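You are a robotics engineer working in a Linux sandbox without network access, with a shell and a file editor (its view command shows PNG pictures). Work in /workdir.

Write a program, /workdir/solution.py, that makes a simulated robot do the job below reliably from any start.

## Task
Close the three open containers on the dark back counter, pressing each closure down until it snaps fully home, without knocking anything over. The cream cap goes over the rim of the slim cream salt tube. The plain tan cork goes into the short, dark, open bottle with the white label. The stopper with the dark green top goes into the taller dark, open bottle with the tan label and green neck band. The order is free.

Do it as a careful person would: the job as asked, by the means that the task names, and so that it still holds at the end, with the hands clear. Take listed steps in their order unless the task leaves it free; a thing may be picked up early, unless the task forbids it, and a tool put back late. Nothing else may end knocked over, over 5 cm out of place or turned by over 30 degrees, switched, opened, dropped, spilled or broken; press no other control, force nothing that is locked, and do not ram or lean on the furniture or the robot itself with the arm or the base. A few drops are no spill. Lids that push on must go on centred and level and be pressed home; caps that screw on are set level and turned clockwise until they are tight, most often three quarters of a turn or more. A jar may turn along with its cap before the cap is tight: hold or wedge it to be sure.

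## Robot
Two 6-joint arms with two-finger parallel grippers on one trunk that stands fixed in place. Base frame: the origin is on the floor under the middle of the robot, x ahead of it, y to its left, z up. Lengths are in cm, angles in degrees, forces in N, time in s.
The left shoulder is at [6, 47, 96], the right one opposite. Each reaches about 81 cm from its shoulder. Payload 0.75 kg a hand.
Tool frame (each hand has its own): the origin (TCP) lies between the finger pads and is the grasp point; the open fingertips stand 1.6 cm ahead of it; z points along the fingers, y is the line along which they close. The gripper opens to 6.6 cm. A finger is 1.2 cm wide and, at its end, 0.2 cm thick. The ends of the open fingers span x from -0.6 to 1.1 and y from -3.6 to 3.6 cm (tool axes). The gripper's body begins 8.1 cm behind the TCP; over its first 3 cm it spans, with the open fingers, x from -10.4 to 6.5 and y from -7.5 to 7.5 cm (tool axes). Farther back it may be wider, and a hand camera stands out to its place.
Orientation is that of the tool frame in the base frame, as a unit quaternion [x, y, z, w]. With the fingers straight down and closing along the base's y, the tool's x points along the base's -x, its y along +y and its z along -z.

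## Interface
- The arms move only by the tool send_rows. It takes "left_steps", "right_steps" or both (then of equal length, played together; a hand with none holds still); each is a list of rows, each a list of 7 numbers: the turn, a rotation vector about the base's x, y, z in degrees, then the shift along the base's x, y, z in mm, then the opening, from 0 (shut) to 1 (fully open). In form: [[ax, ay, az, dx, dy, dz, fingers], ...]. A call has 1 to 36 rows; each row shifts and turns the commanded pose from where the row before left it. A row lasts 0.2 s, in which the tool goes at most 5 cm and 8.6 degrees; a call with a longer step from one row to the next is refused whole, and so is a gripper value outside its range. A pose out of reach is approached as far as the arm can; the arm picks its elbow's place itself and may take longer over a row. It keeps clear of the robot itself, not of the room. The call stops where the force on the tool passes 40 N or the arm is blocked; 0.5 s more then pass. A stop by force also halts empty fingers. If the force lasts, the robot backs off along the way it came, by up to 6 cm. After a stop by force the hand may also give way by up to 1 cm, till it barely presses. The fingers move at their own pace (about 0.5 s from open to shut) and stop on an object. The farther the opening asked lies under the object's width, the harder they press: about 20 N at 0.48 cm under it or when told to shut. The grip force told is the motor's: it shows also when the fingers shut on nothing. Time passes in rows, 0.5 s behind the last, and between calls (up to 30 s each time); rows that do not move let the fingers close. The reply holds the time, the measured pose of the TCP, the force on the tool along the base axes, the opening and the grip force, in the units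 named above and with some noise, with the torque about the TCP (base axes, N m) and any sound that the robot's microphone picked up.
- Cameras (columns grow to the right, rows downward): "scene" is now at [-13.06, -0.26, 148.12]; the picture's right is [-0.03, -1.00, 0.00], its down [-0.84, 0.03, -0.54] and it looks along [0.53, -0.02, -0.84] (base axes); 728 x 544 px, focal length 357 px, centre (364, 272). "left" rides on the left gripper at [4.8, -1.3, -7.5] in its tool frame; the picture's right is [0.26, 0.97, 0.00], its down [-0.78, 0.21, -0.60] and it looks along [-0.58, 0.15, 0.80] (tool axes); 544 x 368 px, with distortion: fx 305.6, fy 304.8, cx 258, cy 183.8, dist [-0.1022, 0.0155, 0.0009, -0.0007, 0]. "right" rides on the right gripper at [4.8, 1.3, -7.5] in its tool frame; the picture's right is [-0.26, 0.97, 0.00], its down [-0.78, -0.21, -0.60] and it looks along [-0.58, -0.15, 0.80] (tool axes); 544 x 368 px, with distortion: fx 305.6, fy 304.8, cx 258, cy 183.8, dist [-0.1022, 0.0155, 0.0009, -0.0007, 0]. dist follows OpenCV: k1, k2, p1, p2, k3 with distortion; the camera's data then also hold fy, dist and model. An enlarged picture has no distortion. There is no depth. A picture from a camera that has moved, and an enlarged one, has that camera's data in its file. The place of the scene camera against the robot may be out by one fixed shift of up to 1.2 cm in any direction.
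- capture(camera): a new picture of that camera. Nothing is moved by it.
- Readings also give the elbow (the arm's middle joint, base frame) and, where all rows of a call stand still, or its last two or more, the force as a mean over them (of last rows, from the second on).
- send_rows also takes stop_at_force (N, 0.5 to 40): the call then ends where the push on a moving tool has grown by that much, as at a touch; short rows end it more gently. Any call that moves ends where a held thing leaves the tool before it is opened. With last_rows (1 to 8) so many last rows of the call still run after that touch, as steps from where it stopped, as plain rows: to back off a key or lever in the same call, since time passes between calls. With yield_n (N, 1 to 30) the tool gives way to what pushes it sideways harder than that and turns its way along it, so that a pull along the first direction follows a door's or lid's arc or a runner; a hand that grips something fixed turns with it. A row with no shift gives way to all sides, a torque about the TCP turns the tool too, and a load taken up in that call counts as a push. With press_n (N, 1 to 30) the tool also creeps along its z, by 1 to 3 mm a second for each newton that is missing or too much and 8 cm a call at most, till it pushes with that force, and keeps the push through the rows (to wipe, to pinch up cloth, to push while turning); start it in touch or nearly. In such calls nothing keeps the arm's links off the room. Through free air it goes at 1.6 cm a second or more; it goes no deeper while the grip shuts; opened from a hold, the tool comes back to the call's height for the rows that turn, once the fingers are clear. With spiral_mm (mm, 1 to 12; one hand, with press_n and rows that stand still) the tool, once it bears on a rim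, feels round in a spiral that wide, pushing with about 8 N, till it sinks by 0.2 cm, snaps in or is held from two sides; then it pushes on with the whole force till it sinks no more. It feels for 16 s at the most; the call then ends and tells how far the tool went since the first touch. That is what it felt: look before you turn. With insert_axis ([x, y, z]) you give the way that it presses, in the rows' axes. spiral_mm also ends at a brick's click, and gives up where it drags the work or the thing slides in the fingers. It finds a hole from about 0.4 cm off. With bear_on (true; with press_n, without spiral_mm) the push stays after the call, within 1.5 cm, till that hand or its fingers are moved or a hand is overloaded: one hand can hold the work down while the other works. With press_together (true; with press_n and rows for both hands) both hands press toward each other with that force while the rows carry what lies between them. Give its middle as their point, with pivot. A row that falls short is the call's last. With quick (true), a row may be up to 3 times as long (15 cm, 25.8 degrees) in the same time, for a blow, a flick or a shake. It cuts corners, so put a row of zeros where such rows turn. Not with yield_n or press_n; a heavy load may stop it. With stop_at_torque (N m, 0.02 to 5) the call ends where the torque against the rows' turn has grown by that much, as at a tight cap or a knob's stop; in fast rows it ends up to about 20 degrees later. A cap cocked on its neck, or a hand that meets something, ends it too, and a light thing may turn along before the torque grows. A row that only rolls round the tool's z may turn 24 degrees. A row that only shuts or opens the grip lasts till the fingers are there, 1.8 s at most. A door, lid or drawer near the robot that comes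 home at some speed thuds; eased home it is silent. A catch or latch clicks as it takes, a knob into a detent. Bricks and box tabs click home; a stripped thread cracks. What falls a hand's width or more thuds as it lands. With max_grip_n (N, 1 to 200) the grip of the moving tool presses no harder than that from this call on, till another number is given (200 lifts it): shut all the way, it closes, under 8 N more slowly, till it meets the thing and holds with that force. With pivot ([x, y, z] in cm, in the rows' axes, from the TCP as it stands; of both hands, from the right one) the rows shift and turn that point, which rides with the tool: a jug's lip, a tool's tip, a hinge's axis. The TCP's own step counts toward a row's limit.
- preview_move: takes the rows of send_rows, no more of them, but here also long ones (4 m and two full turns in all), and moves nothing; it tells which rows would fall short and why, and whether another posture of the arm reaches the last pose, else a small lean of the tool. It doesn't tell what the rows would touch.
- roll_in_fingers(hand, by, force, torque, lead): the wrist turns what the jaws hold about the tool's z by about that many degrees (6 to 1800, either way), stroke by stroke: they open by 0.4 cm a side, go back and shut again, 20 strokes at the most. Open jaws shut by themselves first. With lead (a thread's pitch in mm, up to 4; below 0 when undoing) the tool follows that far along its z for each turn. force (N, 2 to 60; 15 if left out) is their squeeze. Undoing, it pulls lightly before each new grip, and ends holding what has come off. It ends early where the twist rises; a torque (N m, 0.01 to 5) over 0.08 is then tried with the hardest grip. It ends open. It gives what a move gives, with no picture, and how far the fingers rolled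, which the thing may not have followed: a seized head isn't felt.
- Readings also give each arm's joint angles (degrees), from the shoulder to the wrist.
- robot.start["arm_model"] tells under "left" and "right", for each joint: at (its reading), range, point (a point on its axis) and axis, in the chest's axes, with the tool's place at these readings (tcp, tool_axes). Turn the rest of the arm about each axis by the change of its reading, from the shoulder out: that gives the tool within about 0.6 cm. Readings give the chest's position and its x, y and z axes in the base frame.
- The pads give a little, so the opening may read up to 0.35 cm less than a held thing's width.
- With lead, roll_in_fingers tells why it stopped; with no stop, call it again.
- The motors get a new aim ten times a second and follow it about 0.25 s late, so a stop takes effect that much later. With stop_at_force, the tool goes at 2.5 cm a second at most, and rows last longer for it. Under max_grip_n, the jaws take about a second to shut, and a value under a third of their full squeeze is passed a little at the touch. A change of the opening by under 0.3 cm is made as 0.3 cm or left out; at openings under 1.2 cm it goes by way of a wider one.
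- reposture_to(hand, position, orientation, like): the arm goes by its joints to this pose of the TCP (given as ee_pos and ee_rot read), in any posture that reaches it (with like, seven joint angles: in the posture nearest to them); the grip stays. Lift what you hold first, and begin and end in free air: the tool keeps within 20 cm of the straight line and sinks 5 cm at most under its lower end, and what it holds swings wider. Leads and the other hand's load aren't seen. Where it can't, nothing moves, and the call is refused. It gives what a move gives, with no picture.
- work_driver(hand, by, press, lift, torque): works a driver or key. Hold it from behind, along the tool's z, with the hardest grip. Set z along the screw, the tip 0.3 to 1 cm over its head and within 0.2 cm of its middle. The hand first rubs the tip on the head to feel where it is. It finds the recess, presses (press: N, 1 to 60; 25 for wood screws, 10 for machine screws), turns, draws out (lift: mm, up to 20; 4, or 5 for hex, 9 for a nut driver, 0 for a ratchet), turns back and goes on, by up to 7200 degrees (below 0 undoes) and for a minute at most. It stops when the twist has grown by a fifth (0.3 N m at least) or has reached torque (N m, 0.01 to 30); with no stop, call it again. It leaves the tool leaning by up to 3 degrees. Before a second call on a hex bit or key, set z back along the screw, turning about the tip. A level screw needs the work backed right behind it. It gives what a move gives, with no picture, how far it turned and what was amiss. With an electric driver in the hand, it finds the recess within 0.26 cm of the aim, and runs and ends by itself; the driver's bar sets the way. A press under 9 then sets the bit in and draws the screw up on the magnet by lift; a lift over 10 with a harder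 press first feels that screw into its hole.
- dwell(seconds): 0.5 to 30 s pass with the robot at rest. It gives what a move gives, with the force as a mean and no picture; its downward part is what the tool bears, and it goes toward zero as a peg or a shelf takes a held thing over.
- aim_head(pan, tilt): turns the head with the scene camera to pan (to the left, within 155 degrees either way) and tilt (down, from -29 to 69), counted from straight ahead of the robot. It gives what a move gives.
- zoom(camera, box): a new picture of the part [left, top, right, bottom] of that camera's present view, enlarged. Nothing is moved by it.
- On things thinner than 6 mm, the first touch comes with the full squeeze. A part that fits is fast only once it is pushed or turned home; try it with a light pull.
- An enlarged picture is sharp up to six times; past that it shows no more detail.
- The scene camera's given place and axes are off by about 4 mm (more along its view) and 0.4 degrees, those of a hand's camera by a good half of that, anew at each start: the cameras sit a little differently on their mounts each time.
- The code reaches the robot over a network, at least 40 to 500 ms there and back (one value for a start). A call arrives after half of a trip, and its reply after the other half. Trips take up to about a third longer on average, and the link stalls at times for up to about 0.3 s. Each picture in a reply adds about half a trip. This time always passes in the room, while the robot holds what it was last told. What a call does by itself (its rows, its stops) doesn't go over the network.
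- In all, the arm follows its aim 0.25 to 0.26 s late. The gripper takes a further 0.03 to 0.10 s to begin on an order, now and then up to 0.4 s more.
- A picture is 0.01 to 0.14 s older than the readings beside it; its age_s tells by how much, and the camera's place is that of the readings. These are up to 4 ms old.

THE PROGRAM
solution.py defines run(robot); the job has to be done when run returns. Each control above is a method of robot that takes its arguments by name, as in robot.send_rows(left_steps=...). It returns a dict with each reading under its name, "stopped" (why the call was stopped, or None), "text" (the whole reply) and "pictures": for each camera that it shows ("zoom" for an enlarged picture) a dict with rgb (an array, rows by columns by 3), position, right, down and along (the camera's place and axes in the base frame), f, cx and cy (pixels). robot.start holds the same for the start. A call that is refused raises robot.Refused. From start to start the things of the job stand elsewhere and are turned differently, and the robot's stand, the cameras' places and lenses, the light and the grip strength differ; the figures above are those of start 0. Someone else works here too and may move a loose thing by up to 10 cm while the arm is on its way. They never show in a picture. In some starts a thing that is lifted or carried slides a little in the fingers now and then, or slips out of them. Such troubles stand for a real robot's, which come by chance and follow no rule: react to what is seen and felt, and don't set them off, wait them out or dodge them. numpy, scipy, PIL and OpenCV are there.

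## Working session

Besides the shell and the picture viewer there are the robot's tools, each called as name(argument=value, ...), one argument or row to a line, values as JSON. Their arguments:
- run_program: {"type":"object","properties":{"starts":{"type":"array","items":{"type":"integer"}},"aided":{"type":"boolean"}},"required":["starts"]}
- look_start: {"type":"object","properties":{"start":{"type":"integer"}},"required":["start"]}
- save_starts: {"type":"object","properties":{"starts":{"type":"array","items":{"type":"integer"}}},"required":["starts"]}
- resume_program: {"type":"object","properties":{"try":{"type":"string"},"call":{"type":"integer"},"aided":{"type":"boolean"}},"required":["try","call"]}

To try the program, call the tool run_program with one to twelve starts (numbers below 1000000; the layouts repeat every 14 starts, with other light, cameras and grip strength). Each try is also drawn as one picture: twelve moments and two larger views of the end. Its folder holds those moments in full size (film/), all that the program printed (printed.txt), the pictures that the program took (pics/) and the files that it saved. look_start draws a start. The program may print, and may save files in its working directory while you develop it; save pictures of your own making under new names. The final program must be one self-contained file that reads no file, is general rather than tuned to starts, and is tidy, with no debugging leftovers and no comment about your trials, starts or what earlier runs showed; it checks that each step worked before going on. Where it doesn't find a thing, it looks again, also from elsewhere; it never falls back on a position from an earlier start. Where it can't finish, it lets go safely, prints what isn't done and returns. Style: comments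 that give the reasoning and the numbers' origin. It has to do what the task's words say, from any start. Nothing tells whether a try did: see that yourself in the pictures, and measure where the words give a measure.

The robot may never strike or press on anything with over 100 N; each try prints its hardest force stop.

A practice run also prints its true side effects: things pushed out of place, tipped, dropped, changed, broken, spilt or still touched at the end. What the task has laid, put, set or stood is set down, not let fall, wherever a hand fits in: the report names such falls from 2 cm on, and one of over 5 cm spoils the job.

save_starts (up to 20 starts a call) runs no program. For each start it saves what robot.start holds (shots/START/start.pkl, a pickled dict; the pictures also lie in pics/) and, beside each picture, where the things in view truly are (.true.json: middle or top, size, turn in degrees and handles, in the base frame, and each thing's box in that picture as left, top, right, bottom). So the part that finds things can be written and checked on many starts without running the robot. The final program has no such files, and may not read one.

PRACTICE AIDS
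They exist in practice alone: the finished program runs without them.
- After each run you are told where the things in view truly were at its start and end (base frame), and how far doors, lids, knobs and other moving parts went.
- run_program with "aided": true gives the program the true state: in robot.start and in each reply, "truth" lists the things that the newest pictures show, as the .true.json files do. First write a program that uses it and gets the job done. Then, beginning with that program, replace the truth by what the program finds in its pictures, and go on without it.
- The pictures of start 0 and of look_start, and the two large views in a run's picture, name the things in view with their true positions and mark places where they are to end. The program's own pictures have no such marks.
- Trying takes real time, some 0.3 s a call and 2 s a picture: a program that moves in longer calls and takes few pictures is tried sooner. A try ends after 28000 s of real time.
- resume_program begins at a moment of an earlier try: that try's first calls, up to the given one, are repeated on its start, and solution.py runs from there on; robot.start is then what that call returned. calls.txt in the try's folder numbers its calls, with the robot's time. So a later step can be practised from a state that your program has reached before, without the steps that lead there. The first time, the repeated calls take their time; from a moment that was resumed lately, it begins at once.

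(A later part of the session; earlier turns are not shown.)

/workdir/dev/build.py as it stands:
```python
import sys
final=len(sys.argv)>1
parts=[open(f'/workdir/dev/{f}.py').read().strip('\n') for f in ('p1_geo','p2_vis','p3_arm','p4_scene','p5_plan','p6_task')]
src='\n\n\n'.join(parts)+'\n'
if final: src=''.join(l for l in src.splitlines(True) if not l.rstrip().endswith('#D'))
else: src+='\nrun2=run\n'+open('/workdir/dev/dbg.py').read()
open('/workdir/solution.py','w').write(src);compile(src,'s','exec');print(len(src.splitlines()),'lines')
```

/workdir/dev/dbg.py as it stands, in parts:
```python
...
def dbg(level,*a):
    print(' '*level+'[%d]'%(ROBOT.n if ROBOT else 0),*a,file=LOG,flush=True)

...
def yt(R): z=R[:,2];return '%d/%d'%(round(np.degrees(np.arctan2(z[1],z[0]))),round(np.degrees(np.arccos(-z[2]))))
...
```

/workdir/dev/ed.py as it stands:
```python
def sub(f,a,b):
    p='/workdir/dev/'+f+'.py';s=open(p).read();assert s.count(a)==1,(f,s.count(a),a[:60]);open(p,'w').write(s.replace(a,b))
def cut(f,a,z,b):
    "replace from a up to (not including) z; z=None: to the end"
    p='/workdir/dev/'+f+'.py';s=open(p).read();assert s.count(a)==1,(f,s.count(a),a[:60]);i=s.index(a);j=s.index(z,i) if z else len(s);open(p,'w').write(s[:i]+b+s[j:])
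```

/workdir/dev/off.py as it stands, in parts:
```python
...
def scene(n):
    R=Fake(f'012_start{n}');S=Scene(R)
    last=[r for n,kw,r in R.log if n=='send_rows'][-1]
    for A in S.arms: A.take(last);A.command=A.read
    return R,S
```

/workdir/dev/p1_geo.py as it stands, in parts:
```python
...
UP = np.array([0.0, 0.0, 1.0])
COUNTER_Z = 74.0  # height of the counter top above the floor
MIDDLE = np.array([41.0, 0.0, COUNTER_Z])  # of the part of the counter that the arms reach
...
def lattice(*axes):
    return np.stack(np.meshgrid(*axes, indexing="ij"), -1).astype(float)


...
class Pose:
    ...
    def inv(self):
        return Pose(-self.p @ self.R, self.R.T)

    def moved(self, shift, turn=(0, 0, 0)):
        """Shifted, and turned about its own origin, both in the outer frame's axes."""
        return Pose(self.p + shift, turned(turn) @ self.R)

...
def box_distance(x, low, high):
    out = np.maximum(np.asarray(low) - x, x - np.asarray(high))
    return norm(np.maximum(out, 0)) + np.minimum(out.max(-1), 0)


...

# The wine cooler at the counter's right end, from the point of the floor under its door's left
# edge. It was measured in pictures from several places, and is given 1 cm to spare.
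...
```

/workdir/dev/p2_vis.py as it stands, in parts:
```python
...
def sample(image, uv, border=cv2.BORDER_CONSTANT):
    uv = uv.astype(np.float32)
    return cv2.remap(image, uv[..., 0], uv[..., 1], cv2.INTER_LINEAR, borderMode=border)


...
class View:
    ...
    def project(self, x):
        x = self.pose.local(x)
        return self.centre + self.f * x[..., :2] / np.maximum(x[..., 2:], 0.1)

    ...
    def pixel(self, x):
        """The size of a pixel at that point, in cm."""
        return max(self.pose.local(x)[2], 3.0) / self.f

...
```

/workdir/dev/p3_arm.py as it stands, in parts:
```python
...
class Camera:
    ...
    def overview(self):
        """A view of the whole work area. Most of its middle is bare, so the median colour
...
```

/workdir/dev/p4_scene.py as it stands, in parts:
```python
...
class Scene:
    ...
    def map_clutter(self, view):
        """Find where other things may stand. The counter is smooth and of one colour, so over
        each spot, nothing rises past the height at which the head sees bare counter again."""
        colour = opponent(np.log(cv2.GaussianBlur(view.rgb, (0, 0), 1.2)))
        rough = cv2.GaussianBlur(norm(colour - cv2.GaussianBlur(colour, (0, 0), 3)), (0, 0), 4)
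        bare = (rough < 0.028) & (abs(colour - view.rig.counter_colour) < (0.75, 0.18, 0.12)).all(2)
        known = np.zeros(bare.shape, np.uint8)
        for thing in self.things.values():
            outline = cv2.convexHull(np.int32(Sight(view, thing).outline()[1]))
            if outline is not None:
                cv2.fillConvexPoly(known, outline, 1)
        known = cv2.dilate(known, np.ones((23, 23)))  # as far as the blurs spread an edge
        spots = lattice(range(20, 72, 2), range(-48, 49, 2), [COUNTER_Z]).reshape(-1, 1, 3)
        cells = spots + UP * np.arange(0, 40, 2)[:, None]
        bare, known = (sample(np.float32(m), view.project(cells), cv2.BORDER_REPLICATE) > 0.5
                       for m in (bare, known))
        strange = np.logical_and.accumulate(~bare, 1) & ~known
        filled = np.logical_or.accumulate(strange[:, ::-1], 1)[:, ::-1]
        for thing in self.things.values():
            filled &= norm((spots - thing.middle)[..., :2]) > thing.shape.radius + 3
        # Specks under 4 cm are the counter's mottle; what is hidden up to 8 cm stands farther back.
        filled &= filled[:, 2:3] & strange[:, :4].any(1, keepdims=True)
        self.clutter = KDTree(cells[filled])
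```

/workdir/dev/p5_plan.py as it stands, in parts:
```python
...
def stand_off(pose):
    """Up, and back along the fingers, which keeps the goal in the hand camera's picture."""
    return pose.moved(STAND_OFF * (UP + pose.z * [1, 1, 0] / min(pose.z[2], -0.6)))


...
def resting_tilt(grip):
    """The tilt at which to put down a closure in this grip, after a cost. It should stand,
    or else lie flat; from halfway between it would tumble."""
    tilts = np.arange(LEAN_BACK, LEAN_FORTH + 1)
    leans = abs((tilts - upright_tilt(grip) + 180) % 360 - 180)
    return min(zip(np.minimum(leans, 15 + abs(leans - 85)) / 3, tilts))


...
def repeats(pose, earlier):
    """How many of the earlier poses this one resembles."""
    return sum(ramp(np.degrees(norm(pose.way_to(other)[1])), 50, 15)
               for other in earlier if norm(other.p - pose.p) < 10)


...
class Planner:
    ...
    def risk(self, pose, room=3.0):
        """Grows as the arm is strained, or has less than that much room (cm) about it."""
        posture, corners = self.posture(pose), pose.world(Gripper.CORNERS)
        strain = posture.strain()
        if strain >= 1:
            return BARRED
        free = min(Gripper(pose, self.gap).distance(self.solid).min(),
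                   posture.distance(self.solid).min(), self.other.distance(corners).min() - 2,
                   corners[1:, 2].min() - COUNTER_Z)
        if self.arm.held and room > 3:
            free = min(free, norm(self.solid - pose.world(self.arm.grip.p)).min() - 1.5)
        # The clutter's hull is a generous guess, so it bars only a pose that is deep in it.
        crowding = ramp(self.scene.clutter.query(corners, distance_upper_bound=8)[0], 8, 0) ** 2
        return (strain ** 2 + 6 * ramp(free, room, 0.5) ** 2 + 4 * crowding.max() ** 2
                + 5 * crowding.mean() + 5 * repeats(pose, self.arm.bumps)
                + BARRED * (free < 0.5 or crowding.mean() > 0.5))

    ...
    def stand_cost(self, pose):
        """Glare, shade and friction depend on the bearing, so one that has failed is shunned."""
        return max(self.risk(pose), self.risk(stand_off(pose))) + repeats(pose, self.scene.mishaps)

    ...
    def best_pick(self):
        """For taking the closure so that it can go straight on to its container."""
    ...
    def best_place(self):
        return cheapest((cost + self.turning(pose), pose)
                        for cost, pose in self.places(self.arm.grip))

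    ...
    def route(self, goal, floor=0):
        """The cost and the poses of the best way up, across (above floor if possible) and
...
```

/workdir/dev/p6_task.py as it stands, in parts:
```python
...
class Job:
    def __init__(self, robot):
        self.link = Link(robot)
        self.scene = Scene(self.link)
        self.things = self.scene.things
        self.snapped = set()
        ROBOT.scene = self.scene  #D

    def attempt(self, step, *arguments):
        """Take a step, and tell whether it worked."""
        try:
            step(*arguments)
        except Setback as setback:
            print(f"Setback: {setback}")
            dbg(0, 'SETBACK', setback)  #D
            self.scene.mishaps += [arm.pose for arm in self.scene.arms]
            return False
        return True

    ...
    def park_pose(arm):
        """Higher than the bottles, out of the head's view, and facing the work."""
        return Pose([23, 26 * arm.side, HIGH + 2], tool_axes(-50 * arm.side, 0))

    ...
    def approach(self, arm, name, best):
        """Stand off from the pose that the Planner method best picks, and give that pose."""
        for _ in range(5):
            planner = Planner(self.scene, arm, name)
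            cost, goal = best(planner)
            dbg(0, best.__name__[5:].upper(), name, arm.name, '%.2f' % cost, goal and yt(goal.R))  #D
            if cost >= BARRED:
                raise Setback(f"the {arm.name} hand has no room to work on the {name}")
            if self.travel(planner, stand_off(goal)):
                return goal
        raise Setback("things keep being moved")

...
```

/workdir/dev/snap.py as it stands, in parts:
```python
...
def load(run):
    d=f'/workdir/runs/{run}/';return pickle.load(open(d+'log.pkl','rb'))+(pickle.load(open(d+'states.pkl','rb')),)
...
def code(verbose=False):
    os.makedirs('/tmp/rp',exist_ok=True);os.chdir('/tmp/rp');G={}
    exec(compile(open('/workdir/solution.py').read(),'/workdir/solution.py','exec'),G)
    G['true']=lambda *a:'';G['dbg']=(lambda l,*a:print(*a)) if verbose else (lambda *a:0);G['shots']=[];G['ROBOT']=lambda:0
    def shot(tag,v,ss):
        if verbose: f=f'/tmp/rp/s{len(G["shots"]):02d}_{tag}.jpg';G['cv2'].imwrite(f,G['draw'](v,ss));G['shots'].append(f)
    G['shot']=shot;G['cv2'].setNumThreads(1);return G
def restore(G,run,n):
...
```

View /workdir/dev/m.png

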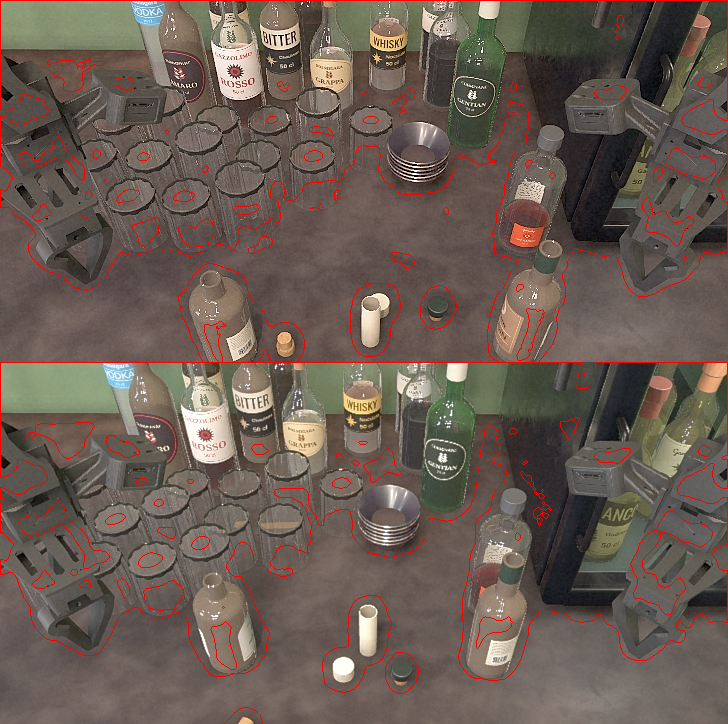

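```bash
cd /workdir/dev; mkdir -p bak23; cp p?_*.py bak23/; cat ed.py; cat > e1.py <<'E'
from ed import *
sub('p4_scene.py','''        spots = lattice(range(20, 72, 2)''','''        # The counter shows through a tumbler, so gaps up to its width count as clutter too.
        width = int(8 / view.pixel(MIDDLE)) | 1
        disc = cv2.getStructuringElement(cv2.MORPH_ELLIPSE, (width, width))
        bare &= cv2.morphologyEx(np.uint8(~bare & (known == 0)), cv2.MORPH_CLOSE, disc) == 0
        spots = lattice(range(20, 72, 2)''')
sub('p1_geo.py','''# The wine cooler at''','''# The robot's own deck, as far out as the arm's controller keeps the hand from it.
DECK = (-50, -70, 0), (18, 70, 83)
# The wine cooler at''')
sub('p5_plan.py','''                   corners[1:, 2].min() - COUNTER_Z)''','''                   corners[1:, 2].min() - COUNTER_Z, box_distance(corners, *DECK).min())''')
sub('p5_plan.py','''np.minimum(leans, 15 + abs(leans - 85)) / 3, tilts))''','''np.where(leans < 18, leans / 6, 12 + abs(leans - 85) / 3), tilts))''')
E
python3 e1.py; python3 build.py; cat > u15.py <<'E'
from snap import *
import matplotlib;matplotlib.use('Agg')
E
cat > u15.py <<'E'
from snap import *
G=code();cv2=G['cv2'];ims=[]
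def img(c,cap):
    im=np.zeros((27,49,3),np.uint8)
    for x,y,z in c: 
        i,k=int((72-x)/2),int((48-y)/2);im[i,k]=max(im[i,k,0],60+5*(z-74))
    im=cv2.resize(im,None,fx=6,fy=6,interpolation=0)
    for x,y in[(14,19.6),(14,28),(14,36),(22.5,10.1),(22.5,18.4),(13,-22)]: cv2.circle(im,(int((48-y-cap[1])*3+3),int((72-x-cap[0])*3+3)),11,(0,0,255))
    return im
for run in sys.argv[1:]:
    st,log,states=load(run)
    n=[s['n'] for s in states if 'survey' in s['stack'] and 'overview' in s['stack']][0]
    j=restore(G,run,n);sc=j.scene;v=sc.head.overview();a=img(sc.clutter.data,j.cap);sc.map_clutter(v);ims.append(np.hstack([a,img(sc.clutter.data,j.cap)]))
cv2.imwrite('/workdir/dev/m.png',np.hstack([np.vstack(ims[::2]),np.vstack(ims[1::2])]))
E
python3 u15.py 023_start34 023_start29 021_start140 021_start142 021_start146 021_start150 019_start3 019_start13
```

```text
def sub(f,a,b):
    p='/workdir/dev/'+f+'.py';s=open(p).read();assert s.count(a)==1,(f,s.count(a),a[:60]);open(p,'w').write(s.replace(a,b))
def cut(f,a,z,b):
    "replace from a up to (not including) z; z=None: to the end"
    p='/workdir/dev/'+f+'.py';s=open(p).read();assert s.count(a)==1,(f,s.count(a),a[:60]);i=s.index(a);j=s.index(z,i) if z else len(s);open(p,'w').write(s[:i]+b+s[j:])
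1821 linesTraceback (most recent call last):
  File "/workdir/dev/e1.py", line 2, in <module>
    sub('p4_scene.py','''        spots = lattice(range(20, 72, 2)''','''        # The counter shows through a tumbler, so gaps up to its width count as clutter too.
    ~~~^^^^^^^^^^^^^^^^^^^^^^^^^^^^^^^^^^^^^^^^^^^^^^^^^^^^^^^^^^^^^^^^^^^^^^^^^^^^^^^^^^^^^^^^^^^^^^^^^^^^^^^^^^^^^^^^^^^^^^^^^^^^^^^^^^^^^^^^^^^^^^^^^^^^^^^^^^^^^
            width = int(8 / view.pixel(MIDDLE)) | 1
            ^^^^^^^^^^^^^^^^^^^^^^^^^^^^^^^^^^^^^^^
            disc = cv2.getStructuringElement(cv2.MORPH_ELLIPSE, (width, width))
            ^^^^^^^^^^^^^^^^^^^^^^^^^^^^^^^^^^^^^^^^^^^^^^^^^^^^^^^^^^^^^^^^^^^
            bare &= cv2.morphologyEx(np.uint8(~bare & (known == 0)), cv2.MORPH_CLOSE, disc) == 0
            ^^^^^^^^^^^^^^^^^^^^^^^^^^^^^^^^^^^^^^^^^^^^^^^^^^^^^^^^^^^^^^^^^^^^^^^^^^^^^^^^^^^^
            spots = lattice(range(20, 72, 2)''')
            ^^^^^^^^^^^^^^^^^^^^^^^^^^^^^^^^^^^^
  File "/workdir/dev/ed.py", line 2, in sub
    p='/workdir/dev/'+f+'.py';s=open(p).read();assert s.count(a)==1,(f,s.count(a),a[:60]);open(p,'w').write(s.replace(a,b))
                                ~~~~^^^
FileNotFoundError: [Errno 2] No such file or directory: '/workdir/dev/p4_scene.py.py'
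```

View /workdir/dev/m.png

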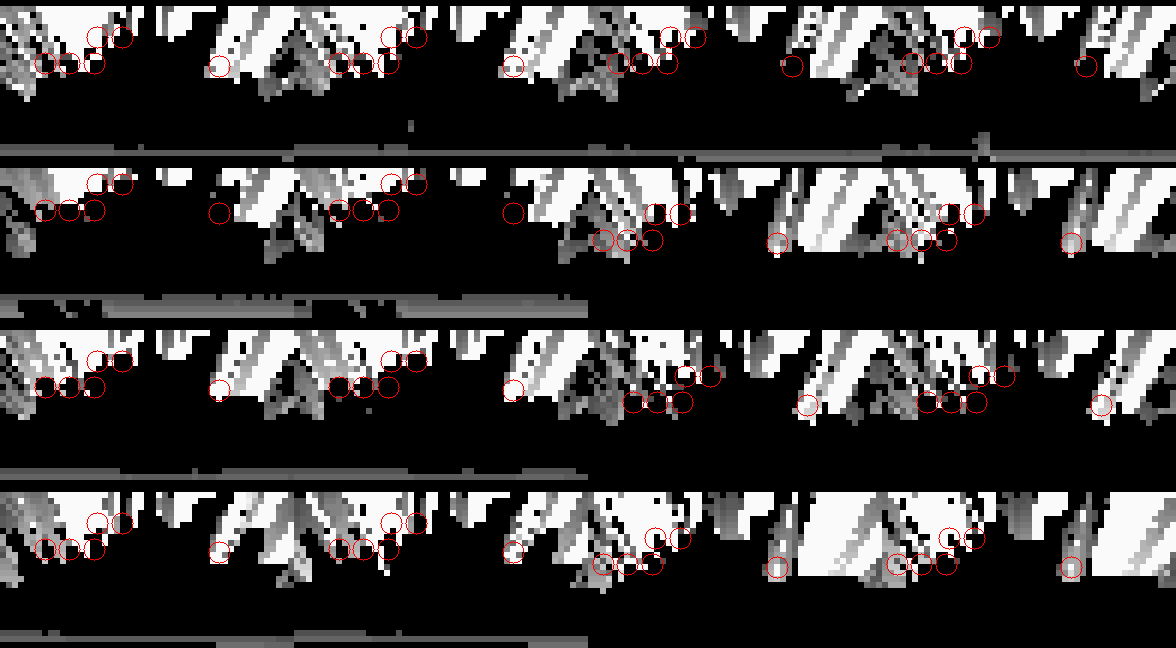

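```bash
cd /workdir/dev; sed -i "s/\.py',/',/" e1.py; python3 e1.py; python3 build.py; python3 u15.py 023_start34 023_start29 021_start140 021_start142 021_start146 021_start150 019_start3 019_start13
```

```text
1827 lines
```

View /workdir/dev/m.png

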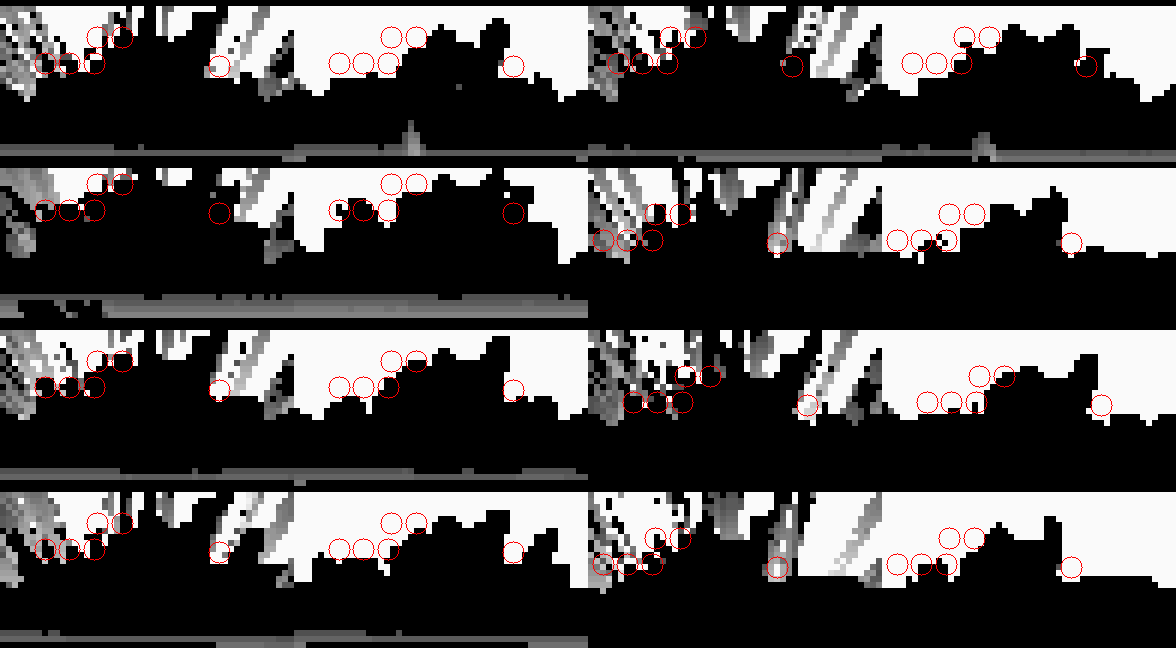

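```bash
cd /workdir/dev; cat > e1.py <<'E'
from ed import *
cut('p4_scene','''        # The counter shows through''','''        strange = np''','''        # The counter shows through a tumbler, so gaps of its size (8 by 13 cm) are filled in.
        disc = cv2.getStructuringElement(cv2.MORPH_ELLIPSE, (int(8 / view.pixel(MIDDLE)) | 1,) * 2)
        crowded = cv2.morphologyEx(np.uint8(~bare & (known == 0)), cv2.MORPH_CLOSE, disc)
        spots = lattice(range(20, 72, 2), range(-48, 49, 2), [COUNTER_Z]).reshape(-1, 1, 3)
        cells = spots + UP * np.arange(0, 40, 2)[:, None]
        bare, crowded, known = (
            sample(np.float32(mask), view.project(cells), cv2.BORDER_REPLICATE) > 0.5
            for mask in (bare, crowded, known))
        bare &= ~crowded | (cells[..., 2] > COUNTER_Z + 13)
''')
sub('p6_task','''        self.snapped = set()
''','''        self.snapped = set()
        self.goal = None  # the tool pose that the present step works toward
''')
sub('p6_task','''        except Setback as setback:
            print(f"Setback: {setback}")
            dbg(0, 'SETBACK', setback)  #D
            self.scene.mishaps += [arm.pose for arm in self.scene.arms]
            return False
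''','''        except (Setback, ValueError, cv2.error) as setback:  # the last two: a view shows too little
            print(f"Setback: {setback}")
            dbg(0, 'SETBACK', setback, '' if isinstance(setback, Setback) else 'ERROR ' + __import__('traceback').format_exc())  #D
            if self.goal:
                self.scene.mishaps.append(self.goal)
            self.goal = None
            return False
''')
sub('p6_task','''            cost, goal = best(planner)
''','''            cost, self.goal = best(planner)
''')
sub('p6_task',"goal and yt(goal.R)","self.goal and yt(self.goal.R)")
sub('p6_task','''stand_off(goal)):
                return goal''','''stand_off(self.goal)):
                return self.goal''')
sub('p5_plan','''        return max(self.risk(pose), self.risk(stand_off(pose))) + repeats(pose, self.scene.mishaps)''','''        return (max(self.risk(pose), self.risk(stand_off(pose)))
                + 1.5 * repeats(pose, self.scene.mishaps))''')
E
python3 e1.py; python3 build.py; python3 u15.py 023_start34 023_start29 021_start140 021_start142 021_start146 021_start150 019_start3 019_start13; cat u5.py | head -30
```

```text
1832 lines
# planner + find + on-container checks on snapshots
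from snap import *
import time
G=code();yt=G['yt'];P=G['Planner']
for run in sys.argv[1:]:
    S=load(run)[2];n=[s['n'] for s in S if 'watch' in s['stack']][0];j=restore(G,run,n);sc=j.scene;o=run[4:]
    for a in sc.arms: a.pose=j.park_pose(a);a.posture=G['Posture'](a.shoulder,a.pose)
    for name in G['PAIRS']:
        t=time.time();c,g,a=min(((*P(sc,a,name).best_pick(),a) for a in sc.arms),key=lambda x:x[0]);p0=a.pose;r1=P(sc,a,name).route(G['stand_off'](g))
        a.held=sc.things[name];a.grip=g.inv()@a.held.pose;a.pose=g.moved([0,0,5]);p=P(sc,a,name);c2,g2=p.best_place();r2=p.route(G['stand_off'](g2));c3,g3=p.best_rest()
        o+='\n  %s %s %.1f %s r%.0f -> %.1f %s blind%s r%.0f/%d rest %.1f %s t%.0f'%(name,a.name[0],c,yt(g.R),100*r1[0],c2,yt(g2.R),p.blindness(g2,p.container,p.container.top),100*r2[0],len(r2[1]),c3,yt(g3.R),time.time()-t);a.held=None;a.pose=p0
    print(o);L=[]
    G['dbg']=lambda l,*a:L.append(' '.join(map(str,a[1:4])))
    for s in S:
        if 'find_on_container' in s['stack'] and len(L)<7:
            j=restore(G,run,s['n']);v=j.scene.head.look(np.zeros(3),1);j.r.i-=1
            name=min(G['PAIRS'],key=lambda k:np.linalg.norm(v.project(j.things[G['PAIRS'][k]].top)-v.size/2));r=j.scene.find_on_container(name);L[-1]+='YN'[not r]
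    print('  ',*L,sep='|');G['dbg']=lambda *a:0
```

View /workdir/dev/m.png

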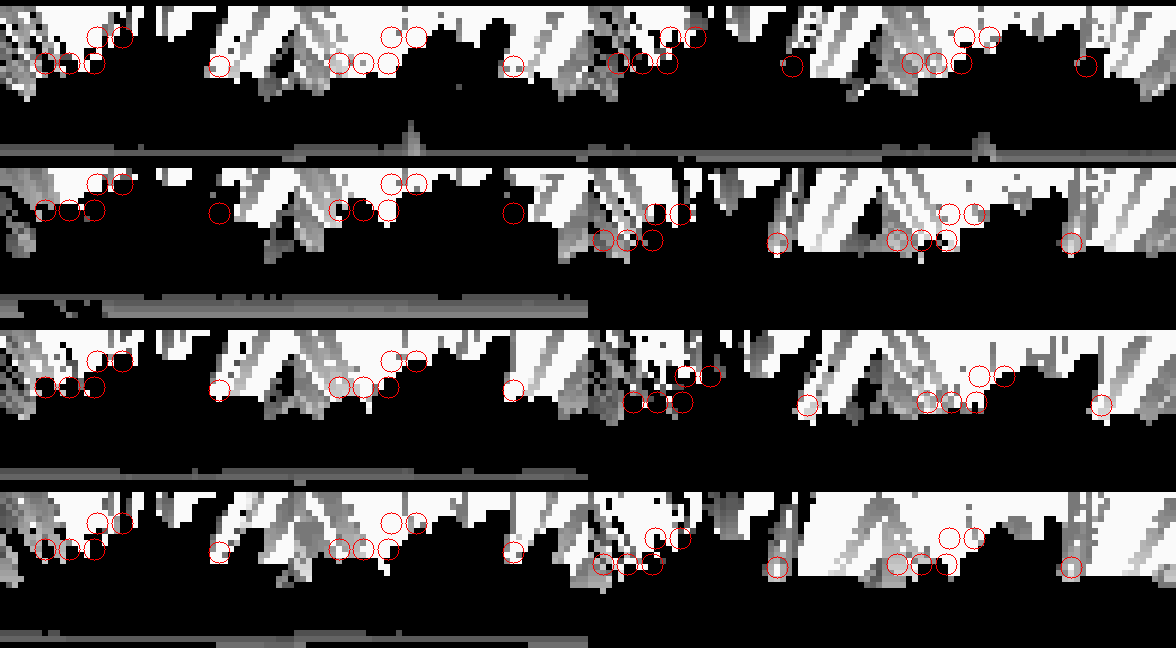

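```bash
cd /workdir/dev; cat > u16.py <<'E'
# planner on all layouts with a fresh clutter map
from snap import *
import time
G=code();yt=G['yt'];P=G['Planner']
for run in sys.argv[1:]:
    S=load(run)[2];n=[s['n'] for s in S if 'watch' in s['stack']][0];j=restore(G,run,n);sc=j.scene;o='%-9s'%run[4:]
    j.r.i=[s['n'] for s in S if 'overview' in s['stack']][0]-1;sc.map_clutter(sc.head.overview())
    for a in sc.arms: a.pose=j.park_pose(a);a.posture=G['Posture'](a.shoulder,a.pose)
    for name in G['PAIRS']:
        c,g,a=min(((*P(sc,a,name).best_pick(),a) for a in sc.arms),key=lambda x:x[0]);p0=a.pose;r1=P(sc,a,name).route(G['stand_off'](g))
        a.held=sc.things[name];a.grip=g.inv()@a.held.pose;a.pose=g.moved([0,0,5]);p=P(sc,a,name);c2,g2=p.best_place();r2=p.route(G['stand_off'](g2))
        o+=' | %s %.1f %s r%.0f > %.1f %s r%.0f'%(a.name[0],c,yt(g.R),100*r1[0],c2,yt(g2.R),100*r2[0]);a.held=None;a.pose=p0
    print(o,flush=True)
E
(python3 u16.py 021_start140 023_start29 021_start142 019_start3 021_start144 019_start5 021_start146 > /tmp/a.txt &) ; python3 u16.py 019_start7 021_start148 019_start9 021_start150 019_start11 019_start12 019_start13 > /tmp/b.txt; sleep 15; cat /tmp/a.txt /tmp/b.txt
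```

```text
start140  | l 3.2 -72/20 r8 > 3.2 -84/20 r12 | r 2.7 -24/10 r10 > 2.4 60/10 r16 | r 5.1 84/30 r15 > 3.8 72/30 r9
start29   | l 3.4 12/20 r9 > 2.8 -60/20 r18 | r 2.7 60/10 r15 > 2.7 96/10 r17 | l 3.7 -48/20 r8 > 3.5 -96/20 r8
start142  | l 3.5 -60/10 r8 > 2.9 -60/10 r9 | l 3.9 -12/30 r9 > 3.3 -84/30 r10 | l 4.0 0/10 r8 > 3.4 -132/10 r11
start3    | l 4.6 60/20 r21 > 2.7 -120/20 r28 | r 4.6 0/30 r8 > 3.6 36/30 r12 | r 4.0 0/20 r9 > 3.3 84/20 r12
start144  | l 3.6 60/20 r13 > 2.7 -60/20 r22 | l 6.3 -24/40 r10 > 4.4 -72/40 r12 | l 3.9 -36/20 r9 > 3.3 -84/20 r9
start5    | l 3.2 36/10 r10 > 2.4 -60/10 r16 | r 3.2 48/10 r11 > 3.0 12/10 r15 | l 3.4 -72/20 r8 > 3.3 -84/20 r6
start146  | l 2.6 -108/10 r10 > 2.3 -60/10 r9 | r 3.5 -180/20 r28 > 2.5 72/20 r24 | r 5.3 132/20 r14 > 3.2 132/20 r18
start7    | l 5.4 156/10 r31 > 2.3 -120/10 r30 | r 2.8 48/10 r10 > 2.6 60/10 r10 | r 5.5 132/20 r13 > 3.2 132/20 r15
start148  | l 7.4 72/20 r23 > 2.6 -60/20 r44 | r 6.2 108/10 r37 > 2.5 72/10 r42 | l 3.2 -108/20 r11 > 3.1 -168/20 r9
start9    | l 2.5 -72/10 r8 > 2.4 -60/10 r8 | r 4.2 36/20 r7 > 3.9 -36/20 r11 | r 7.4 108/30 r19 > 3.2 132/30 r23
start150  | l 3.6 36/20 r12 > 2.8 -60/20 r18 | r 4.0 -72/20 r22 > 2.5 72/20 r33 | r 6.0 0/30 r10 > 5.6 -84/30 r13
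start11   | l 4.9 84/30 r21 > 3.1 -72/30 r30 | l 5.2 -108/40 r11 > 4.1 -96/40 r13 | l 3.9 -48/20 r10 > 3.3 -84/20 r8
start12   | l 6.3 48/30 r16 > 3.2 -72/30 r38 | r 6.9 -24/30 r17 > 2.9 60/30 r57 | r 4.4 0/30 r10 > 3.5 168/30 r41
start13   | l 4.1 -24/10 r7 > 2.9 -72/10 r14 | l 7.1 0/40 r11 > 3.8 -108/40 r23 | l 5.9 12/30 r9 > 3.6 -96/30 r32
```

```bash
cd /workdir/dev; cat rep.py
```

```text
# one-paragraph digest of each try of a run
import sys,re,glob,numpy as np
V=lambda s:np.array(s.split(),float)
for d in sorted(glob.glob(f'/workdir/runs/{sys.argv[1]}_*'),key=lambda x:int(x.split('start')[1])):
    o=[];F=0;dr=0
    for l in open(d+'/dbg.txt'):
        n=re.match(r'\s*\[(\d+)\]',l)
        if not n: continue
        n=n[1];w=l.split()[1:];a=re.findall(r'\[([^]]*)\]',l)
        if not w: continue
        if w[0] in('PICK','PUSH','RECOVERY'): o.append(f'\n  [{n}] {w[0][:4] if w[0]!="PICK" else ""} {w[1]} {w[2][0]} {w[3]} {w[4]}');F=dr=0
        elif w[0] in('PLACE','REST'): o.append('->'+'rest'*(w[0]=='REST')+w[4])
        elif w[0]=='RIM': o.append('r')
        elif w[0]=='BLOCKED': o.append('b'+w[1])
        elif w[0]=='IN': o.append('IN');F=dr=0
        elif w[0]=='held' and (s:=np.linalg.norm(V(a[1])-V(a[3])))>.2: o.append('slid%.1f[%s]'%(s,n))
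        elif w[0]=='route' and float(w[1])>60: o.append('route%s[%s]'%(w[1],n))
        elif w[0]=='press': F=max(F,V(a[2])[2]);dr=max(dr,np.hypot(*V(a[1])[:2]))
        elif w[0]=='PRESSED': o.append('%s F%.0f dr%.2f d%s'%('SNAP' if w[2]=='True' else 'nosnap',F,dr,w[3]))
        elif w[0]=='doubt': o.append(f'?{w[1]}[{n}]')
        elif w[0].isupper(): o.append(f'<[{n}] '+' '.join(w[w[0]=='SETBACK':])[:70]+'>')
        elif w[0]=='#':
            t=re.sub(r"'stops so far[^']*'|'heard: snap'",'',' '.join(w[2:]))
            if len(t)>6: o.append(f'#[{n}]'+t[:60])
    print(d.split('/')[-1],'calls',n,open(d+'/printed.txt').read().strip().split('\n')[-1][:50],' '.join(o))
```

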